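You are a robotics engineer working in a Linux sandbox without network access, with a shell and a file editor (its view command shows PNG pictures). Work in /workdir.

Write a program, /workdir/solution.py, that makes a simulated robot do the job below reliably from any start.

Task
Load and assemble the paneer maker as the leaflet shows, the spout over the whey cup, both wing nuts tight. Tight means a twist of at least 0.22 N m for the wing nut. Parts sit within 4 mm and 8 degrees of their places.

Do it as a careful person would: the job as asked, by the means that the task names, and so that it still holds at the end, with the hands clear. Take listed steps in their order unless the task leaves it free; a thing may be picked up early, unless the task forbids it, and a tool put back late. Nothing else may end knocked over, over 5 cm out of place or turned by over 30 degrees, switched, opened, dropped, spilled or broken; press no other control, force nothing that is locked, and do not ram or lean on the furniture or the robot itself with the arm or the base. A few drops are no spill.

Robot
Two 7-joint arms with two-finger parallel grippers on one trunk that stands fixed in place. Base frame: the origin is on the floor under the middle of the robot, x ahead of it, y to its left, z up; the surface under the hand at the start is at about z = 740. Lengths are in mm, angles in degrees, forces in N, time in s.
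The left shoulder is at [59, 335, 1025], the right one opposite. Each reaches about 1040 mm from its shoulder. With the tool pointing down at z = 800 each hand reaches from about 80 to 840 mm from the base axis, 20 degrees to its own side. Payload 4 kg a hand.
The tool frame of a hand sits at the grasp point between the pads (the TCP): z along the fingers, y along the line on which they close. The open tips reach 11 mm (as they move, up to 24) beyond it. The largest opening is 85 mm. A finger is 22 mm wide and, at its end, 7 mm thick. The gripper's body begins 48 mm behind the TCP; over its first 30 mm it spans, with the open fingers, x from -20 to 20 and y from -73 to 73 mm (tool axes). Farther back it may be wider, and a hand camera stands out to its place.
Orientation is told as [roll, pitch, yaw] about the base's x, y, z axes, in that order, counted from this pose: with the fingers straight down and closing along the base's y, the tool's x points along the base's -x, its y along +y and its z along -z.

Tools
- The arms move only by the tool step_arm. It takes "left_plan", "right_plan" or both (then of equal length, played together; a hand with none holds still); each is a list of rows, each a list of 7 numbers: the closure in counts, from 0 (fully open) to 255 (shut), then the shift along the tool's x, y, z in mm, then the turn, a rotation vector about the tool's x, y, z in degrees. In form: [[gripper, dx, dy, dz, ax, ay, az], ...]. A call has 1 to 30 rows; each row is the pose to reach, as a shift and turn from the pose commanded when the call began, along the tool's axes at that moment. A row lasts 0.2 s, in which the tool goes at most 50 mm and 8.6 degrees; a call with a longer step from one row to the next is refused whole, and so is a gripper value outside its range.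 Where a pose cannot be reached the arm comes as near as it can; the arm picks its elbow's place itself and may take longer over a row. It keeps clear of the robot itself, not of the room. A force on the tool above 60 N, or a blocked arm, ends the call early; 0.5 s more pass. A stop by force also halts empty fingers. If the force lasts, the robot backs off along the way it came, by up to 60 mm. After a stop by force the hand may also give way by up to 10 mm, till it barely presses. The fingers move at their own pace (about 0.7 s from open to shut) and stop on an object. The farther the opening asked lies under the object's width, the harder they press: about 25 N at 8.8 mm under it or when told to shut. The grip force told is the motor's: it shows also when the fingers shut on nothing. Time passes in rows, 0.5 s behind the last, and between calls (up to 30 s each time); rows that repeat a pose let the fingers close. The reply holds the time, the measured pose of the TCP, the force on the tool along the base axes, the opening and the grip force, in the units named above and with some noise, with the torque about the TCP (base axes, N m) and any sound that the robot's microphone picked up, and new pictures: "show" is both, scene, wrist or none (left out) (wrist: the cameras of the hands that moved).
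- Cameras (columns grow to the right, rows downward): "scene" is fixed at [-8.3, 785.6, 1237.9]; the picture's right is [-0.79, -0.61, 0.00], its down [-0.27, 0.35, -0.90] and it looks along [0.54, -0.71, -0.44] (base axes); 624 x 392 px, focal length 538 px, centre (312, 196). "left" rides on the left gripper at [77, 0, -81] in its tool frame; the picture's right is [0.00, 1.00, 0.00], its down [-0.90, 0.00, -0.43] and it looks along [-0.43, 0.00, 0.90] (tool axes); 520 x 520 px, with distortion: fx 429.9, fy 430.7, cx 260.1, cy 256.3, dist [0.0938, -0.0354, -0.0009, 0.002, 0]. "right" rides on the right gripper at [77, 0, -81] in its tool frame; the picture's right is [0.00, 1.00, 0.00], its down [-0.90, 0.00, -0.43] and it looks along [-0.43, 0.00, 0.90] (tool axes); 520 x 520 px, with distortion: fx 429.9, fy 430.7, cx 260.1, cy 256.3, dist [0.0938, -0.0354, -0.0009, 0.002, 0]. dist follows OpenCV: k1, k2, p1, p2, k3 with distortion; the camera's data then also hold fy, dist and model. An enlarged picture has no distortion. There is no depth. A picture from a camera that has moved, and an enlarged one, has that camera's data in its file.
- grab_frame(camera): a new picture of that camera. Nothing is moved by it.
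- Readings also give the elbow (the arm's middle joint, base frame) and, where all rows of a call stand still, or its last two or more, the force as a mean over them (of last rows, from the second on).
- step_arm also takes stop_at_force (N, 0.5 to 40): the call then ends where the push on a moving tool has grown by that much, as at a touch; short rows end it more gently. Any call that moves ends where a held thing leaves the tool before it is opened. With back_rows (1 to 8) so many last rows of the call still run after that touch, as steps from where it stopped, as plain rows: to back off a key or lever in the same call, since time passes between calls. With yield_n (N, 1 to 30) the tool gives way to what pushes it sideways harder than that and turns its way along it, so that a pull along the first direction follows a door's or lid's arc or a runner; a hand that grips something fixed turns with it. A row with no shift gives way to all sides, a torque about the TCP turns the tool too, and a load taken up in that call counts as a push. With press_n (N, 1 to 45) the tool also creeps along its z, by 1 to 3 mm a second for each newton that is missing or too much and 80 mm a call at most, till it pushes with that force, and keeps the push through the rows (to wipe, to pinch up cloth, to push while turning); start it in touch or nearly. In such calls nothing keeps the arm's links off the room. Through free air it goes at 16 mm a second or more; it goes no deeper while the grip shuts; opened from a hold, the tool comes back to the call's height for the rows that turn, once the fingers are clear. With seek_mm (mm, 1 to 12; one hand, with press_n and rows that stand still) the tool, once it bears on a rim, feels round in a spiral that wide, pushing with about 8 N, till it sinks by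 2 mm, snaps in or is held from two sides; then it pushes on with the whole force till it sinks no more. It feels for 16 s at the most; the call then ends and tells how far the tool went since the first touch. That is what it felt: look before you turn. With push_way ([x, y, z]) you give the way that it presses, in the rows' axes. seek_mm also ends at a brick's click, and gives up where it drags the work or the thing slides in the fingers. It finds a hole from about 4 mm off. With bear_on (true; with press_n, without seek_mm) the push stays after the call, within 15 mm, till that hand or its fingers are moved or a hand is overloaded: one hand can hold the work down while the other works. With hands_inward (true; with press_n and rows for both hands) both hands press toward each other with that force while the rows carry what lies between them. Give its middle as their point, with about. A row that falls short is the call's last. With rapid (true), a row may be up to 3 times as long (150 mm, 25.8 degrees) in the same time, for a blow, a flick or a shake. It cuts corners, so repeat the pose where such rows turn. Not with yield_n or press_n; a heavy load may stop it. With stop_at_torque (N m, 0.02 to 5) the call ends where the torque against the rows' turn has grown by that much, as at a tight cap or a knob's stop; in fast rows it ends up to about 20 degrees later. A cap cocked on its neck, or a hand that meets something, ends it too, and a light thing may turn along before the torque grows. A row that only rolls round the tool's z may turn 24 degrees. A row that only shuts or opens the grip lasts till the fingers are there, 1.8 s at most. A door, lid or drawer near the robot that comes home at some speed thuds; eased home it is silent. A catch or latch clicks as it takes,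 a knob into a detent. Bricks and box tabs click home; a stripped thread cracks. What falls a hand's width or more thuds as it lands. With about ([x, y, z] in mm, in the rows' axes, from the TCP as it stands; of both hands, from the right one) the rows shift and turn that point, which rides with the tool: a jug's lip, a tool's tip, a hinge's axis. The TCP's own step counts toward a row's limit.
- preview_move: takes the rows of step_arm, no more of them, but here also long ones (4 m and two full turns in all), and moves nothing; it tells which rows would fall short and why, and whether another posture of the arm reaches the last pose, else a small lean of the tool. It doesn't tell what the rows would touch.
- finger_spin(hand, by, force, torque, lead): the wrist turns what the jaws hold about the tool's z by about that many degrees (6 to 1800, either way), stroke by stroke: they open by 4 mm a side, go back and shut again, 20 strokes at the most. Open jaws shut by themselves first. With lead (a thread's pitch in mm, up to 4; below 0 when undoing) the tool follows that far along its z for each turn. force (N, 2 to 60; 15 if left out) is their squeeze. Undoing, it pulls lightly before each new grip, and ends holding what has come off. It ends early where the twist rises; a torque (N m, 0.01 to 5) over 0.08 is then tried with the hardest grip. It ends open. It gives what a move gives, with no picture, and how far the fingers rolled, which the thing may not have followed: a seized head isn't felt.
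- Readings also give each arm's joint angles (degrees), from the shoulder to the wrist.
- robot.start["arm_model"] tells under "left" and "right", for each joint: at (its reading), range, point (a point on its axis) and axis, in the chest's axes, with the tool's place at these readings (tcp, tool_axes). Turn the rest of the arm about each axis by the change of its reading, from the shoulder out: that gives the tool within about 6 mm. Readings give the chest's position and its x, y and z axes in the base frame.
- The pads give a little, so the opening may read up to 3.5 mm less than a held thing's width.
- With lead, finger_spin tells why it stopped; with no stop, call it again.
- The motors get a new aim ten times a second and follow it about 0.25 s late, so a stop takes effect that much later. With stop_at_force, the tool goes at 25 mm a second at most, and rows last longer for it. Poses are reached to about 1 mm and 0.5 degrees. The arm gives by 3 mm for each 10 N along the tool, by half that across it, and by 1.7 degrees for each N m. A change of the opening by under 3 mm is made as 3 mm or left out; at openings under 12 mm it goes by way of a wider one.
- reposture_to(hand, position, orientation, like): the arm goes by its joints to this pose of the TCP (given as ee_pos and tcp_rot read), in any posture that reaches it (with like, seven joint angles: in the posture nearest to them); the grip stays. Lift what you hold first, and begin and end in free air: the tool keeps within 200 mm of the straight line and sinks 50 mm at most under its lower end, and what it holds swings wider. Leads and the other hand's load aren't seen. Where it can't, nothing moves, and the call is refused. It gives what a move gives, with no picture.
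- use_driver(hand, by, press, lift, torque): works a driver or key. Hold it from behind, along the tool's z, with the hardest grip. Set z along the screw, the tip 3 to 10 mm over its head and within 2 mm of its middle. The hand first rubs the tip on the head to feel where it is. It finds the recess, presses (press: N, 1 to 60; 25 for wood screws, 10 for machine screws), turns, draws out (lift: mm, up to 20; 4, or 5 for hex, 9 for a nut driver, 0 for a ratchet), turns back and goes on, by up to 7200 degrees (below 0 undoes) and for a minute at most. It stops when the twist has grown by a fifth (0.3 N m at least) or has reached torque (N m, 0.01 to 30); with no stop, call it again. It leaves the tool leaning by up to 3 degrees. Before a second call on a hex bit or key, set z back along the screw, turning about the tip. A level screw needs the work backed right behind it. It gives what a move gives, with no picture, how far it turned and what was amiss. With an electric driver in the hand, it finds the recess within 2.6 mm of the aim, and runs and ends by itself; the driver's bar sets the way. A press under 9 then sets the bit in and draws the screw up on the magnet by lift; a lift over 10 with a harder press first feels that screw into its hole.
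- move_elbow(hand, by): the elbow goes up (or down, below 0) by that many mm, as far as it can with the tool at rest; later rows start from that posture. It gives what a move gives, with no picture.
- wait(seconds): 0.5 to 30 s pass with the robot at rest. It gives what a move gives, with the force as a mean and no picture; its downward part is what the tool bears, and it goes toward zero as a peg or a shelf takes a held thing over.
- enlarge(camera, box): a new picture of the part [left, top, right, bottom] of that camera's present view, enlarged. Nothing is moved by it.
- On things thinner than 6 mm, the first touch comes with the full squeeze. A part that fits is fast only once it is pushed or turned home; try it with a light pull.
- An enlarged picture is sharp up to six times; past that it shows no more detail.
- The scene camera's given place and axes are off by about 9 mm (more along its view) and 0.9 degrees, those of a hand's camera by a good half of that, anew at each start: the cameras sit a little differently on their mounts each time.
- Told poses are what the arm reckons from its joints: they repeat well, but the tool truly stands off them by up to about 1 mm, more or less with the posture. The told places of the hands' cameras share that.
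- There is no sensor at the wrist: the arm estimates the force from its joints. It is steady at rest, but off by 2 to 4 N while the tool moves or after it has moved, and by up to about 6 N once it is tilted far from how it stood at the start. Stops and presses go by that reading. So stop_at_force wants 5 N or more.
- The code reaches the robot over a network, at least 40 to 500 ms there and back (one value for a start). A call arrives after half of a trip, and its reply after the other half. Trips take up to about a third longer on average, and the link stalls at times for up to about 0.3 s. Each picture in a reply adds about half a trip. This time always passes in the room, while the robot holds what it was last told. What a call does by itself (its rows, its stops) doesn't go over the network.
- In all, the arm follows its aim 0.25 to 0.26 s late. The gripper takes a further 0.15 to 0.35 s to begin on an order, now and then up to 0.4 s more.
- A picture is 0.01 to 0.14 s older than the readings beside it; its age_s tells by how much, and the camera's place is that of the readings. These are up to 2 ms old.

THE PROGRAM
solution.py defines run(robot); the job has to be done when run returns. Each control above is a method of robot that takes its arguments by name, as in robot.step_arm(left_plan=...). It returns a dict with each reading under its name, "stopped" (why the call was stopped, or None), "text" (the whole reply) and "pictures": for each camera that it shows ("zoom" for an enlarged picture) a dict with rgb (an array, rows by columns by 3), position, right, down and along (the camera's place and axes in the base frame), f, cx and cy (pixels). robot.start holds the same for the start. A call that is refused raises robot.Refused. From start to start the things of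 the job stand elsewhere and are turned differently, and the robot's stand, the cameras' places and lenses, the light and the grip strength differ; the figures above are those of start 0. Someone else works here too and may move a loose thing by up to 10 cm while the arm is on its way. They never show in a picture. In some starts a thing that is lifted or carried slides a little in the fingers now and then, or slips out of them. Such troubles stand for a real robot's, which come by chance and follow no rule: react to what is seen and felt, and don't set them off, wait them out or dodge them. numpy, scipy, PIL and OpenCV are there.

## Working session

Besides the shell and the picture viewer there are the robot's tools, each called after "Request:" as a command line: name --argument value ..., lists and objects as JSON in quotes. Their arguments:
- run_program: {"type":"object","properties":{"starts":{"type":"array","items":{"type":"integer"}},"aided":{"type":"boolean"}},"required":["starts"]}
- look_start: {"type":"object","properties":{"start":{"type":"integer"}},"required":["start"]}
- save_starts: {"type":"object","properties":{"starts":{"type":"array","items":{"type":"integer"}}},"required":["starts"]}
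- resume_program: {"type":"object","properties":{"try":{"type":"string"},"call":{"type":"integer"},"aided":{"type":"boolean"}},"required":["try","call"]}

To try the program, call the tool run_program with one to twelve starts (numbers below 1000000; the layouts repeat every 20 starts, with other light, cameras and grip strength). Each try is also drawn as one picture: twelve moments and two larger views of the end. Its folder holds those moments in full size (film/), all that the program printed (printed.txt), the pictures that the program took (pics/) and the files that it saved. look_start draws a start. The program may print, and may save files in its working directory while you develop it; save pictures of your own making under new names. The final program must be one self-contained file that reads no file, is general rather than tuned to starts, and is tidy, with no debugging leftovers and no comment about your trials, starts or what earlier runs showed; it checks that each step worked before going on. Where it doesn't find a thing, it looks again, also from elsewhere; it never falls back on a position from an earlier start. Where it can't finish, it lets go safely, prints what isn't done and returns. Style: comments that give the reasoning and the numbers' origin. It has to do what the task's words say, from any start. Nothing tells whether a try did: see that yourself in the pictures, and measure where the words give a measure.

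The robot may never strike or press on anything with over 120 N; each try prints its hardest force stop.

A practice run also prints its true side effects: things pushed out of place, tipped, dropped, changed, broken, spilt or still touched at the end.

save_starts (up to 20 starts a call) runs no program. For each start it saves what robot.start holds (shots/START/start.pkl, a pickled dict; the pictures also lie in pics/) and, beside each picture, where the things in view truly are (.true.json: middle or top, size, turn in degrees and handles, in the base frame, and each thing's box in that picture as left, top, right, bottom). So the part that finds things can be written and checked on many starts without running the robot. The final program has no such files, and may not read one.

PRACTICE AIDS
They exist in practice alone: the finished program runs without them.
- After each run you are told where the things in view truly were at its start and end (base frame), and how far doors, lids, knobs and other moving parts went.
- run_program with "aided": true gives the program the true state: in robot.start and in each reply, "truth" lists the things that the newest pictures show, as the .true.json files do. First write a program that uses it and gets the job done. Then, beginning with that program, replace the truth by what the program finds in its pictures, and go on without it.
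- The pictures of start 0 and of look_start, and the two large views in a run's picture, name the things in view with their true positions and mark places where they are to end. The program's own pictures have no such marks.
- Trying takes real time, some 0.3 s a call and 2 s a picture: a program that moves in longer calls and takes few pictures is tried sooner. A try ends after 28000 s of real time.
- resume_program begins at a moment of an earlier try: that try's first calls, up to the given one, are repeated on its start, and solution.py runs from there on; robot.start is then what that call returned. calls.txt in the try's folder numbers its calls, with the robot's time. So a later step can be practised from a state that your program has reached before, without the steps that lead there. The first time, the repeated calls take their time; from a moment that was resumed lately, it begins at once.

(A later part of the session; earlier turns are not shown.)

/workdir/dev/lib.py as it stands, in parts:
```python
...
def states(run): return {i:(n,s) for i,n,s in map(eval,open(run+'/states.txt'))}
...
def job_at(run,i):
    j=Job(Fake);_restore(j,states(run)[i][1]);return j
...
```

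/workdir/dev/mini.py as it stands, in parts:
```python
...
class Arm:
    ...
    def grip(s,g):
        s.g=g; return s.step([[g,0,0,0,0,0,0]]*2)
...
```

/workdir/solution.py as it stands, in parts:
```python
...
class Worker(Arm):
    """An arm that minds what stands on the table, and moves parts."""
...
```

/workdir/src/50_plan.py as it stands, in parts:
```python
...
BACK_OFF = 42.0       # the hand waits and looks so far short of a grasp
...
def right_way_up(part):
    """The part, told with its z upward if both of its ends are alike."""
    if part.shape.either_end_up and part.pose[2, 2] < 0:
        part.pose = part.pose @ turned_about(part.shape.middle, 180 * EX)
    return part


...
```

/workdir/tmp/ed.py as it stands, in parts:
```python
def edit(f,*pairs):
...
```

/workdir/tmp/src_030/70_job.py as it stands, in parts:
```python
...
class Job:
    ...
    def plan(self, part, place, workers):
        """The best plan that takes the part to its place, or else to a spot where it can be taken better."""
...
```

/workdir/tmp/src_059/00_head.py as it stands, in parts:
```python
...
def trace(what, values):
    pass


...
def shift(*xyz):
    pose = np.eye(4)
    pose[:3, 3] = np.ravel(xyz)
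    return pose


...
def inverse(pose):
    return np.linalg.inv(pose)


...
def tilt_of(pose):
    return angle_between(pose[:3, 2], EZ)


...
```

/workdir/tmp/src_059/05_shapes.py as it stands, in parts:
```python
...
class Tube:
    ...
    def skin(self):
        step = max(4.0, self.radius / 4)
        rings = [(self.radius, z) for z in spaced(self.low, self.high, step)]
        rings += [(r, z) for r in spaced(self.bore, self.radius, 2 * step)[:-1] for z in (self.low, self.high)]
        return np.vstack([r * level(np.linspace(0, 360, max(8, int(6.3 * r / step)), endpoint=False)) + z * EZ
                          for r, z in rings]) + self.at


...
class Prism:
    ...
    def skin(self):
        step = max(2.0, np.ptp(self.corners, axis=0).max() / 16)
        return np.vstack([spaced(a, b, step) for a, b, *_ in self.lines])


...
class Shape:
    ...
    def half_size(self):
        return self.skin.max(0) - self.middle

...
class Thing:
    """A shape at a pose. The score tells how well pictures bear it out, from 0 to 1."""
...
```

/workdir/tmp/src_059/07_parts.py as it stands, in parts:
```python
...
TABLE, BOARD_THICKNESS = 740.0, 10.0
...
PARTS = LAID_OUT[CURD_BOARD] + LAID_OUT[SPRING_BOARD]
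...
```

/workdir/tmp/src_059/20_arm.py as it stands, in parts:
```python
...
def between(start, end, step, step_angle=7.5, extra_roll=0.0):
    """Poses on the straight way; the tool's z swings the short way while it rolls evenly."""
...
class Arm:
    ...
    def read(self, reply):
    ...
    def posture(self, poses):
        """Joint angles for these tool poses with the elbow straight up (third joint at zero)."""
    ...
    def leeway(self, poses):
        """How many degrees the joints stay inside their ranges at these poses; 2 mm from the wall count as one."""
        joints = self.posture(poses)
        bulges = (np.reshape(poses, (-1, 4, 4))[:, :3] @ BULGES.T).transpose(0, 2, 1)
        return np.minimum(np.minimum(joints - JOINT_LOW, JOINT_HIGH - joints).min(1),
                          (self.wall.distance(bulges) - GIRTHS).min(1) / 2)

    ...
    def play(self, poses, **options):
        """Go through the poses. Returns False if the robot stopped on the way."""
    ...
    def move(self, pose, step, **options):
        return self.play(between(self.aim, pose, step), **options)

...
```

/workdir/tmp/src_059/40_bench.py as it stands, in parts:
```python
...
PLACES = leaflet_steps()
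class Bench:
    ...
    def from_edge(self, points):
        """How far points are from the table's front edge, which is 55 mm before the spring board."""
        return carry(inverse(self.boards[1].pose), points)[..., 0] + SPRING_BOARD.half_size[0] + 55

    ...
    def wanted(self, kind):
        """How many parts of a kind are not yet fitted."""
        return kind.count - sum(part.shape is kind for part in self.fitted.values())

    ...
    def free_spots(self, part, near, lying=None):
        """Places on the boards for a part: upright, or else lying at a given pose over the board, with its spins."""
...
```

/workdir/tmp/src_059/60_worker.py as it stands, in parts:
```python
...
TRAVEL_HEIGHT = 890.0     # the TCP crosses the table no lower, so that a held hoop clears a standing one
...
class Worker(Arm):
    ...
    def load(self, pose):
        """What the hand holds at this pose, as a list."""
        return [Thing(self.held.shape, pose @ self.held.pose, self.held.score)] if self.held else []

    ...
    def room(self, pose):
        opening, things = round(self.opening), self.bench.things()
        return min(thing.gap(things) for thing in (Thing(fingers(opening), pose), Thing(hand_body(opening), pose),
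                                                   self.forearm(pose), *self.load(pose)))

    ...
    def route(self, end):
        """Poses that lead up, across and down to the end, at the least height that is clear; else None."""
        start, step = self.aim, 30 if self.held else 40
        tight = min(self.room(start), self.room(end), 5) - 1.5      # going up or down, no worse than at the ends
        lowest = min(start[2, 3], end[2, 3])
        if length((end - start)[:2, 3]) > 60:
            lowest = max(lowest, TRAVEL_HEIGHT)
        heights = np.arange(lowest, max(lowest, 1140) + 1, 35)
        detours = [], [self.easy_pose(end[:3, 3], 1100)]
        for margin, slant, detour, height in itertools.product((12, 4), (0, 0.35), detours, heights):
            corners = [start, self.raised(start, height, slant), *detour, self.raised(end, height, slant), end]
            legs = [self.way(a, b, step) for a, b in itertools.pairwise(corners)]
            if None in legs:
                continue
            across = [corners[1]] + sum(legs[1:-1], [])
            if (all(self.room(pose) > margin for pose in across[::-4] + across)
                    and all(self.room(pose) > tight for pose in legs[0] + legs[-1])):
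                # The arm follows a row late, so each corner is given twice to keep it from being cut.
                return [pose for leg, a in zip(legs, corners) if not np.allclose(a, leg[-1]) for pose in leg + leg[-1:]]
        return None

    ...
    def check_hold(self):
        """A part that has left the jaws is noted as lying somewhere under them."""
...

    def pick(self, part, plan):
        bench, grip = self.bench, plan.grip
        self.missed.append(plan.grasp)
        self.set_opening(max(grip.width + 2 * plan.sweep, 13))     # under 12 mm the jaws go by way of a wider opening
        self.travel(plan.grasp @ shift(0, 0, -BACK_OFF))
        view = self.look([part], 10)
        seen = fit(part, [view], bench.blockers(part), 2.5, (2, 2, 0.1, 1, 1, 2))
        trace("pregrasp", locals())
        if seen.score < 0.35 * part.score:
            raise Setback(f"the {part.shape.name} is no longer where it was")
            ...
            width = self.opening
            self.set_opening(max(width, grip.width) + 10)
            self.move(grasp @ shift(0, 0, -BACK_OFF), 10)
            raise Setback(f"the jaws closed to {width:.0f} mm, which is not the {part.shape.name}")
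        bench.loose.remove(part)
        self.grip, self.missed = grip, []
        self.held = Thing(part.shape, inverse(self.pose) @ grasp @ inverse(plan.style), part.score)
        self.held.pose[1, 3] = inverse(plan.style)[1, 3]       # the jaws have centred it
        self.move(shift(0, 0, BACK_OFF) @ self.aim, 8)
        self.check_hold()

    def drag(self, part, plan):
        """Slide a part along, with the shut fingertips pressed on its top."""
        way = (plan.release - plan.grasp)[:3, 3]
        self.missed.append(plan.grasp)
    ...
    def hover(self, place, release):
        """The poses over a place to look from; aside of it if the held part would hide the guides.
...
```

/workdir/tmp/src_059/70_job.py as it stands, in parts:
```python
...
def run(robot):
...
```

```bash
cd /workdir && cat src/05_shapes.py src/07_parts.py; cat dev/tr.py; cat build.sh final.sh
```

```text
# ---------------------------------------------------------------- solids
# A solid tells its edges as seen from an eye, which lines of sight it blocks, how far points
# are from it, and points on its skin.

GRAZE = 0.35      # a line of sight may cut this deep into a solid and still count as free
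FAR = 25.0        # gaps wider than this are of no concern


class Tube:
    """A cylinder along z, hollow if it has a bore, with bevelled rims."""

    def __init__(self, radius, low, high, bore=0.0, bevel=0.0, bore_bevel=0.0, at=(0, 0)):
        self.radius, self.low, self.high, self.bore = radius, low, high, bore
        self.at = np.array([*at, 0.0])
        self.slack = GRAZE + max(bevel, bore_bevel) / 2
        self.side = (low + bevel, high - bevel)
        rims = []     # radius, height, and the slopes (0: outward, 90: upward) of the faces that meet there
        for z, up in ((high, 1), (low, -1)):
            rims += ([(radius - bevel, z, 90 * up, 45 * up), (radius, z - up * bevel, 45 * up, 0)]
                     if bevel else [(radius, z, 90 * up, 0)])
            if bore:
                rims += ([(bore + bore_bevel, z, 90 * up, 135 * up), (bore, z - up * bore_bevel, 135 * up, 180)]
                         if bore_bevel else [(bore, z, 90 * up, 180)])
        self.rims = np.array(rims, float)

    def edges(self, eye, step, outline_only):
        eye = eye - self.at
        out = level(np.linspace(0, 360, max(10, int(6.3 * self.radius / step)), endpoint=False))
        r, z, *slopes = self.rims.T[:, :, None, None]
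        points = r * out + z * EZ
        one, other = (((np.cos(s) * out + np.sin(s) * EZ) * (eye - points)).sum(-1) > 0 for s in np.radians(slopes))
        facing = one ^ other if outline_only else one | other
        points, ways = points[facing], np.broadcast_to(np.cross(EZ, out), points.shape)[facing]
        if length(eye[:2]) > 1.5 * self.radius:       # the two outlines of the side
            aside = np.degrees(np.arccos(self.radius / length(eye[:2])))
            heights = np.arange(self.side[0] + step / 2, self.side[1], step * length(eye) / length(eye[:2]))
            sides = (self.radius * level(heading(eye) + np.array([[aside], [-aside]]))
                     + heights[:, None] * EZ).reshape(-1, 3)
            points, ways = np.vstack([points, sides]), np.vstack([ways, np.tile(EZ, (len(sides), 1))])
        return points + self.at, ways

    def blocks(self, points, eye):
        start, ray = points - self.at, eye - points + 1e-9
        ends = (np.array([[self.low + self.slack], [self.high - self.slack]]) - start[:, 2]) / ray[:, 2]
        a, b = (ray[:, :2] ** 2).sum(1), (start[:, :2] * ray[:, :2]).sum(1)
        c = (start[:, :2] ** 2).sum(1)
        half = np.sqrt(np.maximum(b * b - a * (c - (self.radius - self.slack) ** 2), 0))
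        enter = np.maximum(np.maximum(ends.min(0), (-b - half) / a), 0)
        leave = np.minimum(np.minimum(ends.max(0), (-b + half) / a), 1)
        widest = np.maximum(*[a * t * t + 2 * b * t + c for t in (enter, leave)])
        return (enter < leave) & (widest > (self.bore + self.slack) ** 2 * bool(self.bore))

    def distance(self, points):
        r = np.hypot(points[..., 0] - self.at[0], points[..., 1] - self.at[1])
        out = np.maximum(r - self.radius, self.bore - r) if self.bore else r - self.radius
        up = np.maximum(self.low - points[..., 2], points[..., 2] - self.high)
        return np.where((out > 0) & (up > 0), np.hypot(out, up), np.maximum(out, up))

    def skin(self):
        step = max(4.0, self.radius / 4)
        rings = [(self.radius, z) for z in spaced(self.low, self.high, step)]
        rings += [(r, z) for r in spaced(self.bore, self.radius, 2 * step)[:-1] for z in (self.low, self.high)]
        return np.vstack([r * level(np.linspace(0, 360, max(8, int(6.3 * r / step)), endpoint=False)) + z * EZ
                          for r, z in rings]) + self.at


def spaced(a, b, step):
    """Evenly spaced values or points from a to b, at most a step apart."""
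    return np.linspace(a, b, int(np.ceil(length(np.subtract(b, a)) / step)) + 1)


class Prism:
    """A convex outline (anticlockwise) drawn out along z, then put at a pose."""

    def __init__(self, outline, low, high, pose=np.eye(4)):
        count = len(outline)
        below, above = (carry(pose, np.column_stack([outline, np.full(count, z)])) for z in (low, high))
        self.corners = np.vstack([below, above])
        up = pose[:3, 2]
        self.normals = np.vstack([unit(np.cross(np.roll(below, -1, 0) - below, up)), -up, up])
        self.limits = (self.normals * np.vstack([below, below[0], above[0]])).sum(1)
        self.lines = []      # the two ends of each edge, and the two faces that meet there
        for i in range(count):
            j = (i + 1) % count
            self.lines += [(below[i], below[j], i, count), (above[i], above[j], i, count + 1),
                           (below[j], above[j], i, j)]
        self.samples = {}

    def edges(self, eye, step, outline_only):
        if step not in self.samples:
            rows = []
            for a, b, *faces in self.lines:
                marks = spaced(a, b, step)
                rows += [(*point, *unit(b - a), *faces) for point in (marks[1:] + marks[:-1]) / 2]
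            self.samples[step] = np.array(rows)
        rows = self.samples[step]
        one, other = (self.normals @ eye > self.limits)[rows[:, 6:].astype(int)].T
        rows = rows[one ^ other if outline_only else one | other]
        return rows[:, :3], rows[:, 3:6]

    def blocks(self, points, eye):
        rate = (eye - points) @ self.normals.T + 1e-9
        crossing = (self.limits - GRAZE - points @ self.normals.T) / rate
        return np.where(rate < 0, crossing, 0).max(1) < np.where(rate > 0, crossing, 1).min(1)

    def distance(self, points):
        return (points @ self.normals.T - self.limits).max(-1)

    def skin(self):
        step = max(2.0, np.ptp(self.corners, axis=0).max() / 16)
        return np.vstack([spaced(a, b, step) for a, b, *_ in self.lines])


def box(x, y, z, pose=np.eye(4)):
    (x0, x1), (y0, y1) = sorted(x), sorted(y)
    return Prism([(x0, y0), (x1, y0), (x1, y1), (x0, y1)], *sorted(z), pose)


class Shape:
    """A rigid thing made of solids."""

    def __init__(self, *solids, outline_only=False):
        self.solids, self.outline_only = solids, outline_only

    def skin(self):
        return np.vstack([solid.skin() for solid in self.solids])

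    def middle(self):
        return (self.skin.min(0) + self.skin.max(0)) / 2

    def half_size(self):
        return self.skin.max(0) - self.middle

    def radius(self):
        return np.linalg.norm(self.skin - self.middle, axis=1).max()

    def step(self):
        """The spacing of edge points: 1 mm on a washer, 6 mm on the base."""
        return self.radius ** 0.75 / 7

    def edges(self, eye):
        """Points on the edges that the eye sees, and the edges' directions."""
        away = eye - self.middle       # to save time, eyes within a few degrees see the same edges
        return self.edges_from(*np.round(unit(away) * 16).tolist(), round(4 * np.log(length(away))))

    @functools.lru_cache(5000)
    def edges_from(self, x, y, z, far):
        eye = self.middle + unit([x, y, z]) * np.exp(far / 4)
        points, ways = map(np.vstack, zip(*[solid.edges(eye, self.step, self.outline_only) for solid in self.solids]))
        free = ~self.blocks(points, eye)
        return points[free].astype(np.float32), ways[free].astype(np.float32)

    def blocks(self, points, eye):
        return np.any([solid.blocks(points, eye) for solid in self.solids], 0)

    def distance(self, points):
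        return np.min([solid.distance(points) for solid in self.solids], 0)

    def nearest(self, points):
        points = points[(np.abs(points - self.middle) < self.half_size + FAR).all(1)]
        return self.distance(points).min() if len(points) else FAR


class Thing:
    """A shape at a pose. The score tells how well pictures bear it out, from 0 to 1."""

    def __init__(self, shape, pose, score=0.0):
        self.shape, self.pose, self.score = shape, pose, score

    @property
    def middle(self):
        return carry(self.pose, self.shape.middle)

    @property
    def skin(self):
        return carry(self.pose, self.shape.skin)

    def distance(self, points):
        return self.shape.distance(carry(inverse(self.pose), points))

    def blocks(self, points, eye):
        back = inverse(self.pose)
        return self.shape.blocks(carry(back, points), carry(back, eye))

    def gap(self, others):
        """The least distance to other things; below zero where they stick in each other."""
        least, middle = FAR, self.middle
        for other in others:
            if length(middle - other.middle) < self.shape.radius + other.shape.radius + FAR:
                relative = inverse(other.pose) @ self.pose
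                least = min(least, other.shape.nearest(carry(relative, self.shape.skin)),
                            self.shape.nearest(carry(inverse(relative), other.shape.skin)))
        return least


# ---------------------------------------------------------------- the hand's shape (tool frame)

# The told place of a hand's camera (axes: right, down, along).
MOUNT = shift(77, 0, -81) @ turn(-25.5 * EY) @ turn(90 * EZ)

# The pieces of a finger: half their width, and their outline as (out from the pad's face, back from the tip).
PAD = 11, [(0, 0), (7.2, 0), (7.2, 38), (0, 38)]
BRACKET = 7.5, [(0, 4), (11.5, 5), (13.5, 9), (13.5, 38), (0, 38)]
KNUCKLE = 19.5, [(2, 36), (16, 36), (35, 42), (35, 70), (2, 70)]


def tip_reach(opening):
    """How far the tips stand beyond the TCP: the fingers swing on 57 mm links."""
    return np.sqrt(57.15 ** 2 - (opening / 2 - 5.5) ** 2) - 32.85


def finger_pair(piece, opening, sweep=0.0):
    half_width, outline = piece
    pose = shift(0, opening / 2, tip_reach(opening)) @ turn(90 * EZ) @ turn(-90 * EX)
    return [Prism([(out + sweep * (out > 0), back) for out, back in outline], -half_width, half_width,
                  turn(side * EZ) @ pose) for side in (0, 180)]


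@functools.cache
def fingers(opening, sweep=0.0):
    """The fingers, with the room that each sweeps in opening further."""
    return Shape(*finger_pair(PAD, opening, sweep), *finger_pair(BRACKET, opening, sweep))


@functools.cache
def hand_body(opening):
    return Shape(*finger_pair(KNUCKLE, opening),
                 box((-20, 20), (-74, 74), (-100, -46)),        # palm
                 Tube(40, -140, -80), Tube(48, -360, -135),     # housing, wrist
                 box((-16, 16), (-16, 16), (-28, 3), MOUNT),    # camera
                 box((30, 75), (-10, 10), (-125, -90)),         # its holder
                 box((30, 88), (-47, 47), (-170, -135)),        # the block behind it
                 box((-59, -30), (-19, 19), (-120, -70)))       # the box on the other side


# ---------------------------------------------------------------- the paneer maker
# Sizes as measured on the parts. Each has its origin in the middle of its underside, z up.

TABLE, BOARD_THICKNESS = 740.0, 10.0
SLAB_TOP, PEDESTAL_TOP, SHOULDER_TOP, POST_TOP = 20.0, 50.0, 138.0, 212.0
PEDESTAL_AT, RING_AT = np.array([0.0, 25.0]), np.array([0.0, -58.0])
POSTS_AT = np.array([[80.0, 25.0], [-80.0, 25.0]])
PINS_AT = 49.8 * level([45, 135, 225, 315])[:, :2]      # round the dish
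DISH_FLOOR, THREAD = 3.5, 27.0      # the floor's thickness, and the length of a post's thread
HUB_RADIUS = 7.7
WING = np.array([(7.3, 3), (14, 3.8), (19.8, 11.5), (19.3, 17.6), (17.2, 19.7), (12.6, 19.4), (7.3, 11)])


def leaning(*rings):
    """Orientations of a round part: for each (tilt, count), so many directions of that tilt."""
    return [turn(tilt * way) for tilt, count in rings for way in level(np.arange(count) * 360 / count)]


def headed(headings, firsts=(np.eye(4),)):
    return [turn(a * EZ) @ first for first in firsts for a in headings]


ALL_ROUND = np.array(headed(np.arange(0, 360, 7.5)))
EITHER_WAY = np.array(headed((0, 180)))
ONE_WAY = np.array(headed((0,)))


class Kind(Shape):
    """A kind of thing. rests: the orientations in which it is laid out, flat or propped on a board's edge.
    spills: those that it can have after a fall. twins: the turns after which it looks the same."""

    def __init__(self, name, count, colour, solids, rests, spills=(), twins=ALL_ROUND, either_end_up=False):
        super().__init__(*solids, outline_only=colour == "red")
        self.name, self.count, self.colour, self.rests, self.spills = name, count, colour, rests, list(spills)
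        self.twins, self.either_end_up = twins, either_end_up


BASE = Kind("base", 1, "wood",
            [box((-105, 105), (-95, 95), (0, SLAB_TOP)),
             Tube(53.8, SLAB_TOP, PEDESTAL_TOP, bevel=0.6, at=PEDESTAL_AT),
             Tube(25.5, SLAB_TOP, SLAB_TOP + 6, bore=22.6, at=RING_AT),
             *[Tube(2.6, PEDESTAL_TOP, PEDESTAL_TOP + 8.5, at=PEDESTAL_AT + at) for at in PINS_AT],
             *[Tube(7, SLAB_TOP, SHOULDER_TOP, at=at) for at in POSTS_AT],
             *[Tube(4, SHOULDER_TOP, POST_TOP, bevel=1, at=at) for at in POSTS_AT]],
            headed(range(0, 360, 5)))
CURD_BOARD = Kind("curd board", 1, "green", [box((-140, 140), (-125, 125), (0, BOARD_THICKNESS))],
                  headed(range(-24, 25, 3)))
SPRING_BOARD = Kind("spring board", 1, "wood",
                    [*CURD_BOARD.solids, *[Tube(3.3, BOARD_THICKNESS, 22, at=(-100, y)) for y in (30, 85)]],
                    CURD_BOARD.rests)
CUP = Kind("whey cup", 1, "steel", [Tube(20.5, 0.5, 24.5, bore=18.9), Tube(20, 0, 2)],
           leaning((0, 1), (18, 8)), leaning((40, 12), (90, 24), (180, 1)))
DISH = Kind("drip dish", 1, "steel",
            [Tube(46, 0, 15.5, bore=43.4), Tube(43.4, 0, DISH_FLOOR), box((-8, 8), (-68, -45), (0, DISH_FLOOR)),
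             box((-9.8, -8), (-68, -45), (0, 11)), box((8, 9.8), (-68, -45), (0, 11))],
            headed(range(0, 360, 12), leaning((0, 1), (12, 4))), headed(range(0, 360, 12), leaning((24, 6))), ONE_WAY)
DISC = Kind("drain disc", 2, "blue", [Tube(26.8, 0, 8)],
            leaning((0, 1), (18, 8)), leaning((40, 12), (65, 16)), either_end_up=True)
CAKE = Kind("cake of curd", 2, "white", [Tube(25.7, 0, 15.5)],
            DISC.rests, leaning((40, 12), (65, 16), (90, 13)), either_end_up=True)
HOOP = Kind("cheese hoop", 1, "white", [Tube(31, 0, 62, bore=27.9, bore_bevel=0.9)],
            leaning((0, 1), (10, 6), (20, 12)), leaning((75, 24), (90, 25)), either_end_up=True)
FOLLOWER = Kind("follower", 1, "yellow", [Tube(26.8, 0, 8, bevel=0.6), Tube(13, 8, 26), Tube(24.8, 26, 36, bevel=0.6)],
                HOOP.rests, leaning((40, 12), (90, 24), (180, 1)))
BAR = Kind("press bar", 1, "wood",
           [box((-100, 100), (-16, 16), (0, 14)), *[Tube(4.95, 0, 14, at=(x, 0)) for x, _ in POSTS_AT]],
           headed(range(0, 180, 4)), headed(range(0, 360, 4), [turn(8 * EY), turn(20 * EY), turn(90 * EX)]),
           EITHER_WAY, either_end_up=True)
SEAT = Kind("spring seat", 2, "black", [Tube(13, 0, 8, bore=4.6, bore_bevel=0.8)],
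            leaning((0, 1), (25, 8), (42, 12), (60, 16)), leaning((90, 9)), either_end_up=True)
SPRING = Kind("press spring", 2, "red", [Tube(8.3, 0, 30, bevel=1.3)],
              leaning((0, 1), (25, 6), (65, 12), (90, 15)), either_end_up=True)
WASHER = Kind("thick washer", 2, "brass", [Tube(11.5, 0, 5, bore=4.6, bore_bevel=0.5)],
              SEAT.rests, SEAT.spills, either_end_up=True)
NUT = Kind("wing nut", 2, "steel",
           [Tube(HUB_RADIUS, 0, 11.5, bore=4.2, bore_bevel=0.8),
            *[Prism(WING, -1.8, 1.8, side @ turn(90 * EX)) for side in EITHER_WAY]],
           headed(range(0, 180, 12)) + headed(range(0, 360, 12), [turn(90 * EX)]),
           headed(range(0, 180, 15), leaning((25, 6), (180, 1)))
           + headed(range(0, 360, 15), [tilt @ turn(90 * EX) for tilt in leaning((25, 6))] + [turn(45 * EX)]),
           EITHER_WAY)
LAID_OUT = {CURD_BOARD: [DISH, HOOP, FOLLOWER, DISC, CAKE], SPRING_BOARD: [BAR, CUP, SPRING, SEAT, WASHER, NUT]}
PARTS = LAID_OUT[CURD_BOARD] + LAID_OUT[SPRING_BOARD]

RING = Shape(Tube(25.5, 0, 6, bore=22.6))
PINS = Shape(*[Tube(2.6, 0, 8.5, at=at) for at in PINS_AT])
SPOUT = Shape(*DISH.solids[2:])
POST_TIP = Shape(Tube(4, -THREAD, 0, bevel=1))
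LEAFLET = Shape(box((-222, 222), (0, 312), (-3, 0)))
WALL = Shape(box((-1500, 1500), (-500, 0), (0, 2500)))
TABLE_TOP = Thing(Shape(box((0, 1500), (-1500, 1500), (-50, 0))), shift(0, 0, TABLE))

# ======== DEV trace
import sys,traceback,os
_R=[None];_n=[0]
def _draw(v,things,text=''):
    im=np.ascontiguousarray(v.rgb[:,:,::-1])
    for t in things:
        P,_=t.shape.edges(carry(inverse(t.pose),v.eye));P=carry(t.pose,P)
        for u in v.project(P):
            if (abs(u)<3000).all(): cv2.circle(im,tuple((u*16).astype(int)),18,(255,0,255),-1,cv2.LINE_AA,4)
    cv2.putText(im,text,(3,20),0,.7,(0,255,255),2);return im
def _save(name,views,things,text=''):
    cv2.imwrite('d%04d_%s.jpg'%(_R[0].n,name),np.hstack([_draw(v,things,'%d %s %s'%(_R[0].n,name,text)) for v in views]),[1,85])
def _t(t): return '%s s=%.2f %s tilt %.0f'%(getattr(t.shape,'name','tip'),t.score,t.middle.round(1),tilt_of(t.pose))
def _state(j):
    b=j.bench;f=lambda t:(getattr(t.shape,'name','leaflet'),t.pose.tolist(),t.score)
    return dict(cal=[(w.camera.offset.tolist(),np.r_[w.camera.error[:3,3],turn_vector(w.camera.error)].tolist(),w.closure,(inverse(MOUNT)@w.camera.mount)[:3,3].tolist(),w.camera.cast[:2].tolist(),w.zero_errors.tolist()) for w in j.workers],worker=j.workers.index(j.worker),leaflet=f(b.leaflet),base=f(b.base),boards=[f(t) for t in b.boards],loose=[f(t) for t in b.loose],fitted={PLACES.index(p):f(t) for p,t in b.fitted.items()})
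def _cam(c): return Camera(c[0],(c[3] if isinstance(c[3],list) else (0,0,c[3])) if len(c)>3 else (0,0,0),np.array(c[1]),c[4] if len(c)>3 else (0,0))
def _restore(j,s):
    K={k.name:k for k in PARTS+[BASE,CURD_BOARD,SPRING_BOARD]};K['leaflet']=LEAFLET
    g=lambda x:Thing(K[x[0]],np.array(x[1]),x[2]);b=j.bench
    for w,c in zip(j.workers,s['cal']): w.camera,w.closure=_cam(c),c[2];w.zero_errors=np.array(c[5] if len(c)>5 else [0.]*7);w.read(w.robot.start)
    j.worker=j.workers[s['worker']];b.leaflet=g(s['leaflet']);b.base=g(s['base']);b.boards=[g(x) for x in s['boards']];b.loose=[g(x) for x in s['loose']];b.fitted={PLACES[int(i)]:g(x) for i,x in s['fitted'].items()}
    b.place_wall()
    b.marks={p:Thing(p.kind,b.goal(p)) for p in(AT_RING,AT_PINS)}
def trace(what,v):
    R=_R[0]
    if R is None: return
    s=v.get('self');P=lambda *a:print('[%d t%.0f c%.0f]'%(R.n,R.t,time.process_time()),what,*a)
    if what=='fixture': P(*[_t(t) for t in v['found'][:2]])
    elif what=='survey':
        P(v['middle'].round());[print('    ',_t(t),'gap %.1f'%t.gap(s.bench.firm)) for t in s.bench.loose if t.shape in v['kinds']];_save('survey',v['views'],s.bench.loose+s.bench.boards)
    elif what=='examine': t=v['seen'];P(_t(t),'moved',t.middle-v['part'].middle,'gap %.1f'%t.gap(s.bench.firm));_save(what,v['views'],[t],'%.2f'%t.score)
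    elif what=='base':
        t=v['seen'];d=inverse(s.bench.base.pose)@t.pose;P(s.worker.side,'s=%.2f'%t.score,t.pose[:3,3],'moved',d[:3,3],'%.2f'%heading(d[:,0]))
        if v['views']:_save(what,v['views'],[t],'%.2f'%t.score)
    elif what=='plan' and not v['plan'].grip: p=v['plan'];P(p.worker.side,'cost %.1f'%p.cost,'DRAG',(p.release-p.grasp)[:3,3],'tilt %.0f'%(180-tilt_of(p.grasp)))
    elif what=='plan':
        p=v['plan'];P(p.worker.side,'cost %.1f'%p.cost,'ANYHOW' if not p.place else 'direct' if p.place.on_base else 'ASIDE','side%d'%p.grip.ask*(p.grip not in GRIPS.values()),'H',inverse(p.style)[:3,3],'lean %.0f'%(180-tilt_of(p.style)),'tilts %.0f %.0f'%(180-tilt_of(p.grasp),180-tilt_of(p.release)),'sweep',p.sweep)
    elif what=='pregrasp': t=v['seen'];P('s=%.2f'%t.score,t.middle-v['part'].middle,'q',s.joints.round());_save(what,[v['view']],[t],'%.2f'%t.score)
    elif what=='grip': P('left %.1f'%v['left'],'w',s.opening,'g',s.squeeze,'miss',(s.pose-v['grasp'])[:3,3],'F',s.force)
    elif what=='hold':
        t=v['seen'];T=v['view'].tool;a,b=v['squashed'],inverse(T)@t.pose
        P(t.shape.name,'s=%.2f'%t.score,'d',carry(b,t.shape.middle)-carry(a,t.shape.middle),'r',turn_vector(b@inverse(a)));_save(what,[v['view']],[t],'%.2f'%t.score)
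    elif what=='goal':
        t=v['seen'];P('s=',*['%.2f'%x.score for x in t],'d(tool)',turn((heading(s.worker.pose[:,1])+90)*EZ)[:3,:3].T@v['moved'],'q',s.worker.joints.round());_save(what,v['views'],t+s.worker.load(s.worker.pose))
    elif what=='mark': P('s=%.2f'%v['seen'].score,'moved',v['seen'].middle-v['mark'].middle,'at',(inverse(s.bench.base.pose)@v['seen'].pose)[:3,3])
    elif what=='lower': P(v['nudge'],'left %.1f'%v['left'],'of',v['entry'],'miss',(s.pose-v['release'])[:3,3],'F',s.force,(s.stopped or '')[:18])
    elif what=='inspect': t=v['seen'];P(t.shape.name,'s=%.2f'%t.score,'off',(inverse(s.bench.goal(v['place']))@t.pose)[:3,3],'tilt %.1f'%tilt_of(t.pose));_save(what,v['close'],[t],'%.2f'%t.score)
    elif what=='stack': P(*['%.2f %s'%(b.score,(b.middle-a.middle).round(1)) for a,b in zip(v['layers'],v['seen'])]);_save(what,v['close'],v['seen'])
    elif what=='nut': t=v['nut'];P('s=%.2f'%t.score,t.pose[:3,3]-TABLE*EZ,'h %.0f'%heading(t.pose[:,0]),v['worker'].joints[[2,6]]);_save(what,[v['view']],[t])
    elif what=='step':
        i=PLACES.index(v['place']) if v['place'] else len(PLACES);P('=====',i,v['place'] and v['place'].kind.name)
        open('states.txt','a').write(repr((i,R.n,_state(s)))+'\n')
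    else: P(v.get('note'))
    if what=='pic': _save(v['name'],v['views'],v['things'])
_run=run
def _wrap(f):
    def g(robot):
        out=sys.stdout;sys.stdout=open('out.txt','w',buffering=1);_R[0]=Rec(robot)
        try: f(_R[0])
        except Exception: traceback.print_exc(file=sys.stdout)
        sys.stdout=out;L=open('out.txt').read().strip().split('\n');print(sum('Trying again' in l for l in L),'retries;',L[-1][:150])
    return g
run=_wrap(_run)
#!/bin/bash
# build.sh [dev files...]
cd /workdir; cat src/*.py "$@" > solution.py; python3 -m py_compile solution.py
#!/bin/bash
cd /workdir; python3 - <<'PY'
import glob,re
s=''.join(open(f).read() for f in sorted(glob.glob('src/*.py')))
s=s.replace('def trace(what, values):\n    pass\n\n\n','')
s=re.sub(r'^ *trace\(.*\)\n','',s,flags=re.M)
s=re.sub(r'\n+(# -{60})',r'\n\n\n\1',s)
assert 'trace' not in s
open('solution.py','w').write(s.rstrip()+'\n')
PY
python3 -m py_compile solution.py; wc solution.py; awk 'length>125' solution.py | wc -l
```

```bash
cd /workdir
diff -rq src tmp/src_059; cat dev/lib.py | cut -c1-220 | head -30; cat tmp/ed.py | head -12; grep -l "Fake\|class Stub" dev/*.py tmp/*.py | head -5; ls runs/04[78]*/states.txt | wc -l; nproc
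```

```text
import glob,pickle,os,re,sys,json,time
exec(''.join(open(f).read() for f in sorted(glob.glob('/workdir/src/*.py'))))
np.set_printoptions(suppress=True,precision=2,linewidth=170)
def records(run):
    out=[]
    with open(run+'/views.pkl','rb') as f:
        while True:
            try: out.append(pickle.load(f))
            except EOFError: break
    files=[f for f in sorted(glob.glob(run+'/pics/*.png'),key=lambda f:int(os.path.basename(f).split('_')[0])) if not os.path.basename(f).startswith('000')]
    if len(files)!=len(out): print('count',len(files),len(out))
    for r,f in zip(out,files): r['file']=f
    return out
def states(run): return {i:(n,s) for i,n,s in map(eval,open(run+'/states.txt'))}
def run_of(i): return glob.glob(f'/workdir/runs/00[678]_start{i}')[0]
@functools.cache
def _recs(run): return {r['n']:r for r in records(run)},[_cam(c) for c in states(run)[min(states(run))][1]['cal']]
def view(run,n):
    R,cal=_recs(run);r=R[n];c=cal[r['cam']=='right']
    a=_arm(run,r['cam']);a.joints=[q for m,s,q in _jl(run) if m<=n and s==r['cam']][-1]
    return View(dict(r['pic'],rgb=cv2.imread(r['file'])[:,:,::-1]),c,r['w'],shift_and_turn(a.zero_errors@a.joint_motions()))
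@functools.cache
def _arm(run,side): return job_at(run,min(states(run))).workers[side=='right']
@functools.cache
def _jl(run):
    return [(int(l.split()[1]),'left' if 'left' in l.split('=>')[0] else 'right',np.array(eval(re.search(r'joint angles: (\[[^\]]*\])',l).group(1)))) for l in open(run+'/calls_full.txt') if 'ee_pos' in l]
exec(open('/workdir/dev/tr.py').read())
def _plan(j,p,pl,ws):
    P=next(filter(None,j.plans(p,pl,ws)),None)
    if not P: raise Setback('noway')
def edit(f,*pairs):
    f=f if '/' in f else '/workdir/src/'+f+'.py';s=open(f).read()
    for a,b in zip(pairs[::2],pairs[1::2]):
        if isinstance(a,tuple):
            i=s.index(a[0]);j=s.index(a[1],i) if a[1] else len(s);s=s[:i]+b+s[j:]
        else:
            assert a in s,(f,a);s=s.replace(a,b)
    open(f,'w').write(s)
dev/lib.py
tmp/e32.py
tmp/mc.py
tmp/plan_off.py
tmp/t14.py
24
2
```

```bash
cd /workdir && sed -n 31,60p dev/lib.py | cut -c1-260; python3 - <<'E'
import sys;sys.path.insert(0,'tmp')
from ed import edit
edit('60_worker',
'''TRAVEL_HEIGHT = 890.0     # the TCP crosses the table no lower, so that a held hoop clears a standing one
''','''TRAVEL_HEIGHT = 890.0     # the TCP crosses the table no lower, so that a held hoop clears a standing one
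SCATTER = 170.0           # so far a part may bounce or roll if it falls from the posts' height
''',
'''    def route(self, end):
        """Poses that lead up, across and down to the end, at the least height that is clear; else None."""
        start, step = self.aim, 30 if self.held else 40
''','''    def way_inward(self):
        """Poses that bring a part taken near the table's edge over a free spot farther in, before it is lifted high.
        It passes just over the tallest kind of part that is still loose, wherever that may stand by now."""
        bench, start = self.bench, self.aim
        part, = self.load(start)
        if bench.from_edge(part.middle) > SCATTER - 30:
            return []
        tallest = max(2 * kind.half_size[2] for kind in PARTS if bench.wanted(kind))
        rise = max(0, TABLE + BOARD_THICKNESS + tallest + 18 - part.skin[:, 2].min())
        spots = [spot.pose[:3, 3] for spot in bench.free_spots(part, part.middle)]
        for spot in [spot for spot in spots if bench.from_edge(spot) > SCATTER][:6]:
            lifted = shift(0, 0, rise) @ start
            across = between(lifted, shift((spot - part.middle) * [1, 1, 0]) @ lifted, 20)
            if self.leeway(across).min() > 0 and all(self.room(pose) > 12 for pose in [lifted] + across):
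                return between(start, lifted, 20) + [lifted] + across
        return []

    def route(self, start, end):
        """Poses that lead up, across and down to the end, at the least height that is clear; else None."""
        step = 30 if self.held else 40
''',
'''            poses = self.route(end)
''','''            poses = self.route(self.aim, end)
''')
E
grep -n "route(" src/*.py
```

```text
    return P
Job.plan=_plan
class Fake:
    start=pickle.load(open('/workdir/shots/0/start.pkl','rb'))
def job_at(run,i):
    j=Job(Fake);_restore(j,states(run)[i][1]);return j
def truth_of(i): return json.load(open(f'/workdir/shots/{i%20}/pics/000_scene.true.json'))['things']
def plane_pic(v,T,xr,yr,k,step=10):
    xs=np.arange(xr[0],xr[1],1/k);ys=np.arange(yr[1],yr[0],-1/k)
    P=np.dstack([*np.meshgrid(xs,ys),np.zeros((len(ys),len(xs)))]);uv=v.project(carry(T,P)).astype('f4')
    im=cv2.remap(v.rgb[:,:,::-1],uv[...,0],uv[...,1],cv2.INTER_CUBIC)
    for x in range(int(np.ceil(xr[0]/step))*step,xr[1],step):
        for y in range(int(np.ceil(yr[0]/step))*step,yr[1],step):
            cv2.circle(im,(int((x-xr[0])*k),int((yr[1]-y)*k)),1,(255,255,0),-1)
        if x%(2*step)==0:cv2.putText(im,str(x),(int((x-xr[0])*k)-8,10),0,.35,(0,255,255))
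    for y in range(int(np.ceil(yr[0]/step))*step,yr[1],step): cv2.putText(im,str(y),(0,int((yr[1]-y)*k)+3),0,.35,(0,255,255))
    return im
def hcat(ims):
    H=max(i.shape[0] for i in ims);return np.hstack([cv2.copyMakeBorder(i,0,H-i.shape[0],0,4,0) for i in ims])
def vcat(ims):
    W=max(i.shape[1] for i in ims);return np.vstack([cv2.copyMakeBorder(i,0,4,0,W-i.shape[1],0) for i in ims])
def grid(ims,c): return vcat([hcat(ims[i:i+c]) for i in range(0,len(ims),c)])
def events(run,what):
    return [(int(m.group(1)),m.group(2)) for m in re.finditer(r'^\[(\d+) t\d+ c\d+\] ('+what+r'.*)$',open(run+'/out.txt').read(),re.M)]
def views_before(run,n,k):
    R,_=_recs(run);return [view(run,m) for m in sorted(m for m in R if m<=n)[-k:]]
def pose_at(run,n):
    L=[l for l in open(run+'/calls_full.txt') if 'ee_pos' in l and int(l.split()[1])<=n][-1]
    g=lambda k:eval(re.search(k+r': (\[[^\]]*\]|[-\d.]+)',L).group(1))
    P=shift(g('ee_pos'));P[:3,:3]=Rotation.from_euler('xyz',g('tcp_rot'),degrees=True).as_matrix()
src/60_worker.py:97:    def route(self, start, end):
src/60_worker.py:128:            poses = self.route(self.aim, end)
```

```bash
cd /workdir && cat > tmp/expo.py <<'E'
exec(open('/workdir/dev/lib.py').read())
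from multiprocessing import Pool
TH=np.radians(np.arange(-87.5,90,5))
def risk(w,poses):
    out=[]
    for p in poses:
        t,=w.load(p);d=w.bench.from_edge(t.middle);h=max(t.skin[:,2].min()-745,1)
        out.append(1.0 if d<0 else 0.5*np.exp(-d/np.cos(TH)/(0.45*h)).mean())
    return np.array(out)
def one(run):
    rows=[]
    for i in range(17):
        try: j=job_at(run,i)
        except KeyError: continue
        b=j.bench;pl=PLACES[i]
        parts=[p for p in b.loose if p.shape is pl.kind]
        if not parts: continue
        part=right_way_up(max(parts,key=lambda p:p.score))
        try: P=j.plan(part,pl,j.workers)
        except Setback: continue
        if not P.grip or not P.place: continue
        w=P.worker;b.loose.remove(part);w.grip=P.grip;w.opening=P.grip.width
        w.held=Thing(part.shape,inverse(P.style),1);w.pose=w.aim=shift(0,0,BACK_OFF)@P.grasp
        end=w.hover(P.place,P.release)[0]
        old=w.route(w.aim,end)
        t0=time.process_time();lead=w.way_inward();dt=time.process_time()-t0
        rest=w.route(lead[-1],end) if lead else old
        if old is None: continue
        new=lead+rest if rest is not None else old
        a,c=risk(w,old),risk(w,new)
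        rows.append((run[-3:],i,pl.kind.name,b.from_edge(part.middle),len(lead),rest is None,a.mean(),c.mean(),a.sum(),c.sum(),a.max(),c.max(),dt,len(old),len(new)))
    return rows
runs=sorted(os.path.dirname(f) for f in glob.glob('/workdir/runs/04[78]*/states.txt'))[:20]
with Pool(2) as p: R=sum(p.map(one,runs),[])
pickle.dump(R,open('/workdir/tmp/expo.pkl','wb'))
A=np.array([r[3:] for r in R],float)
print(len(R),'near edge',(A[:,0]<140).sum(),'led',(A[:,1]>0).sum(),'no onward',A[:,2].sum(),'cpu max %.1f'%A[:,9].max())
print('mean old/new %.4f %.4f  sum old/new %.2f %.2f  max %.3f %.3f'%tuple(A[:,3:9].mean(0)))
for k in dict.fromkeys(r[2] for r in R):
    B=A[[r[2]==k for r in R]];print('%-14s n %d near %d led %d'%(k,len(B),(B[:,0]<140).sum(),(B[:,1]>0).sum()),'%.3f %.3f | %.2f %.2f'%tuple(B[:,3:7].mean(0)))
for r in sorted(R,key=lambda r:-r[9])[:10]: print(r[:3],np.array(r[3:],float))
E
time timeout 560 python3 tmp/expo.py
```

```text
330 near edge 132 led 124 no onward 0.0 cpu max 0.1
mean old/new 0.0403 0.0234  sum old/new 0.89 0.59  max 0.086 0.065
whey cup       n 20 near 4 led 4 0.014 0.008 | 0.33 0.22
drip dish      n 20 near 0 led 0 0.011 0.011 | 0.36 0.36
drain disc     n 40 near 31 led 29 0.049 0.020 | 1.31 0.66
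cake of curd   n 40 near 11 led 10 0.028 0.018 | 0.72 0.51
cheese hoop    n 20 near 1 led 1 0.008 0.007 | 0.15 0.14
follower       n 20 near 11 led 11 0.034 0.014 | 0.65 0.32
press bar      n 20 near 0 led 0 0.016 0.016 | 0.40 0.40
spring seat    n 36 near 14 led 13 0.055 0.037 | 1.09 0.86
press spring   n 40 near 22 led 19 0.063 0.036 | 1.07 0.76
thick washer   n 39 near 13 led 13 0.051 0.035 | 0.85 0.69
wing nut       n 35 near 25 led 24 0.060 0.026 | 1.75 0.91
('252', 10, 'spring seat') [45.42  0.    0.    0.08  0.08  5.35  5.35  0.16  0.16  0.03 68.   68.  ]
('241', 10, 'spring seat') [163.83   0.     0.     0.14   0.14   2.88   2.88   0.46   0.46   0.    21.    21.  ]
('244', 12, 'press spring') [66.53  0.    0.    0.19  0.19  2.81  2.81  0.35  0.35  0.02 15.   15.  ]
('251', 2, 'drain disc') [46.34  0.    0.    0.08  0.08  2.8   2.8   0.21  0.21  0.03 35.   35.  ]
('241', 16, 'wing nut') [240.     0.     0.     0.08   0.08   2.77   2.77   0.21   0.21   0.    34.    34.  ]
('241', 14, 'thick washer') [103.98   6.     0.     0.16   0.1    3.13   2.75   0.41   0.41   0.03  19.    28.  ]
('240', 15, 'wing nut') [95.27  8.    0.    0.12  0.05  5.05  2.39  0.14  0.12  0.03 42.   47.  ]
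('243', 15, 'wing nut') [140.44   0.     0.     0.05   0.05   2.05   2.05   0.06   0.06   0.    44.    44.  ]
('242', 10, 'spring seat') [68.52  8.    0.    0.17  0.07  3.05  2.    0.31  0.31  0.04 18.   28.  ]
('254', 15, 'wing nut') [223.39   0.     0.     0.05   0.05   1.84   1.84   0.1    0.1    0.    39.    39.  ]
real	3m58.671s
user	7m26.932s
sys	0m0.195s
```

```bash
cd /workdir && python3 - <<'E'
import sys;sys.path.insert(0,'tmp')
from ed import edit
edit('60_worker',
('    def way_inward(self):','        tight = min(self.room(start)'),
'''    def route(self, end):
        """Poses that lead up, across and down to the end, at the least height that is clear; else None."""
        start, step = self.aim, 30 if self.held else 40
''',
'self.route(self.aim, end)','self.route(end)',
'''    def pick(self, part, plan):
''','''    def way_inward(self):
        """Poses that bring a part taken near the table's edge over a free spot farther in, before it is lifted high.
        It passes just over the tallest kind of part that is still loose, wherever that may stand by now."""
        bench, start = self.bench, self.aim
        part, = self.load(start)
        if bench.from_edge(part.middle) > SCATTER - 30 or start[2, 3] > TRAVEL_HEIGHT:
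            return []
        tallest = max(2 * kind.half_size[2] for kind in PARTS if bench.wanted(kind))
        least = max(0, TABLE + BOARD_THICKNESS + tallest + 18 - part.skin[:, 2].min())
        spots = [spot.pose[:3, 3] for spot in bench.free_spots(part, part.middle)]
        spots = [spot for spot in spots if bench.from_edge(spot) > SCATTER]
        for rise, spot in itertools.product((least, least + 25), spots[:8]):
            lifted = shift(0, 0, rise) @ start
            across = [lifted] + between(lifted, shift((spot - part.middle) * [1, 1, 0]) @ lifted, 20)
            if self.leeway(across).min() > 0 and all(self.room(pose) > 12 for pose in across):
                return between(start, lifted, 20) + across
        return []

    def pick(self, part, plan):
''',
'''        self.move(shift(0, 0, BACK_OFF) @ self.aim, 8)
        self.check_hold()
''','''        self.move(shift(0, 0, BACK_OFF) @ self.aim, 8)
        self.check_hold()
        self.play(self.way_inward())
        trace("inward", dict(note=(self.pose[:3, 3].round(), self.stopped, self.force)))
        self.check_hold()
''')
edit('/workdir/tmp/expo.py','old=w.route(w.aim,end)','old=w.route(end)','rest=w.route(lead[-1],end) if lead else old','''jump=np.abs(np.diff(w.posture([w.aim]+lead+[w.aim]*(not lead)),axis=0)).max()
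        if jump>25: print('jump',run,i,jump)
        w.aim=(lead or [w.aim])[-1];rest=w.route(end) if lead else old''',"[:20]","[4:]","[:10]","[:4]")
E
grep -A14 "===== 1 drip" runs/048_start258/out.txt | cut -c1-170; timeout 560 python3 tmp/expo.py
```

```text
[102 t225 c40] step ===== 1 drip dish
[107 t235 c40] base left s=0.52 [660.38 -63.84 740.  ] moved [-0.94 -0.14  0.01] -0.11
[107 t235 c40] mark s=0.57 moved [0.07 0.36 0.23] at [ -0.06 -57.87  20.14]
[107 t235 c40] mark s=0.51 moved [-0.23  0.36  0.04] at [-0.38 25.16 49.69]
[111 t241 c42] examine drip dish s=0.51 [775.2 311.7 758.8] tilt 0 moved [ 0.   -0.66  0.21] gap 1.0
[111 t241 c46] plan left cost 4.0 direct  H [ 8.82 43.8  29.52] lean 10 tilts 10 10 sweep 6.0
[114 t252 c46] pregrasp s=0.54 [0.22 0.47 0.04] q [  1.  70. -29.  32.  35.  75. 131.]
[116 t256 c46] grip left 0.0 w 4.0 g 27.1 miss [ 0.53 -0.18 -0.37] F [ 0.3  0.8 -1.1]
[120 t266 c46] hold drip dish s=0.26 d [-0.32  1.    4.36] r [ 1.53  9.26 -0.81]
[120 t266 c46] goal s= 0.32 d(tool) [-0.38 -0.22 -0.23] q [ 25.  71. -15.  21.   8.  96. -44.]
Trying again: the drip dish does not go into its place.
[122 t270 c47] hold drip dish s=0.25 d [-0.01 -0.02  0.  ] r [-0.01 -0.09 -0.  ]
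[124 t274 c47] lower (0, 0) left 0.0 of 2 miss [ 0.45 -0.16  1.44] F [0.  0.  4.3] 
[131 t283 c51] examine drip dish s=0.60 [746.8 226.2 758.8] tilt 0 moved [-5.03 -5.55  1.09] gap 1.1
[131 t283 c53] plan left cost 0.4 direct  H [ 0.   43.8  29.68] lean 0 tilts 0 0 sweep 6.0
328 near edge 128 led 116 no onward 0.0 cpu max 0.1
mean old/new 0.0387 0.0232  sum old/new 0.85 0.58  max 0.084 0.064
whey cup       n 20 near 2 led 2 0.010 0.007 | 0.22 0.17
drip dish      n 20 near 0 led 0 0.010 0.010 | 0.36 0.36
drain disc     n 40 near 30 led 27 0.047 0.020 | 1.29 0.65
cake of curd   n 40 near 10 led 9 0.027 0.018 | 0.67 0.49
cheese hoop    n 20 near 1 led 1 0.008 0.008 | 0.17 0.16
follower       n 20 near 13 led 13 0.036 0.013 | 0.71 0.30
press bar      n 20 near 0 led 0 0.015 0.015 | 0.39 0.39
spring seat    n 37 near 12 led 11 0.050 0.034 | 1.00 0.81
press spring   n 40 near 22 led 17 0.061 0.039 | 1.04 0.78
thick washer   n 38 near 15 led 15 0.053 0.034 | 0.90 0.69
wing nut       n 33 near 23 led 21 0.054 0.026 | 1.52 0.84
('252', 10, 'spring seat') [45.42  0.    0.    0.08  0.08  5.35  5.35  0.16  0.16  0.03 68.   68.  ]
('244', 12, 'press spring') [66.53  0.    0.    0.19  0.19  2.81  2.81  0.35  0.35  0.02 15.   15.  ]
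('251', 2, 'drain disc') [46.34  0.    0.    0.08  0.08  2.8   2.8   0.21  0.21  0.04 35.   35.  ]
('261', 14, 'thick washer') [104.51   6.     0.     0.17   0.1    3.14   2.77   0.42   0.42   0.03  19.    28.  ]
```

```bash
cd /workdir && cat > tmp/expo2.py <<'E'
exec(open('/workdir/dev/lib.py').read())
R=pickle.load(open('/workdir/tmp/expo.pkl','rb'))
for r in R:
    if r[3]<140 and not r[4]:
        run=glob.glob('/workdir/runs/04[78]_start'+r[0])[0];i=r[1]
        j=job_at(run,i);b=j.bench;pl=PLACES[i]
        part=right_way_up(max([p for p in b.loose if p.shape is pl.kind],key=lambda p:p.score));P=j.plan(part,pl,j.workers)
        w=P.worker;b.loose.remove(part);w.grip=P.grip;w.opening=P.grip.width
        w.held=Thing(part.shape,inverse(P.style),1);w.pose=w.aim=shift(0,0,BACK_OFF)@P.grasp
        e=shift(175-r[3],0,0)@w.aim
        print(r[:3],'%.0f'%r[3],w.side,'tilt %.0f'%(180-tilt_of(w.aim)),w.posture([w.aim,e]).round()[:,3:].tolist(),w.leeway(between(w.aim,e,20)).min().round())
E
timeout 300 python3 tmp/expo2.py
```

```text
('244', 11, 'press spring') 94 left tilt 9 [[60.0, 0.0, 56.0, -2.0], [36.0, -1.0, 69.0, 3.0]] 20.0
('244', 12, 'press spring') 67 left tilt 2 [[35.0, -1.0, 81.0, 22.0], [0.0, -1.0, 100.0, 28.0]] -16.0
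('246', 2, 'drain disc') 77 right tilt 1 [[26.0, -0.0, 83.0, 1.0], [0.0, -0.0, 98.0, 6.0]] -16.0
('246', 11, 'press spring') 30 right tilt 27 [[71.0, 8.0, 80.0, 11.0], [0.0, 9.0, 120.0, 15.0]] -16.0
('246', 15, 'wing nut') 70 right tilt 35 [[62.0, 19.0, 88.0, 29.0], [0.0, 23.0, 121.0, 42.0]] -16.0
('251', 2, 'drain disc') 46 left tilt 16 [[123.0, 29.0, 33.0, 139.0], [104.0, 24.0, 41.0, 156.0]] 4.0
('252', 10, 'spring seat') 45 right tilt 20 [[118.0, 46.0, 23.0, 151.0], [93.0, 29.0, 33.0, 175.0]] -15.0
('259', 3, 'cake of curd') 50 left tilt 3 [[122.0, 5.0, 28.0, 151.0], [101.0, 3.0, 39.0, 161.0]] -1.0
('264', 12, 'press spring') 94 left tilt 3 [[35.0, -2.0, 81.0, 1.0], [0.0, -2.0, 101.0, 5.0]] -16.0
('266', 4, 'drain disc') 78 right tilt 1 [[27.0, -0.0, 83.0, 1.0], [0.0, -0.0, 98.0, 6.0]] -16.0
('266', 11, 'press spring') 30 right tilt 25 [[71.0, 4.0, 80.0, 18.0], [0.0, 3.0, 120.0, 19.0]] -16.0
('266', 15, 'wing nut') 70 right tilt 35 [[61.0, 19.0, 89.0, 30.0], [0.0, 23.0, 121.0, 43.0]] -16.0
```

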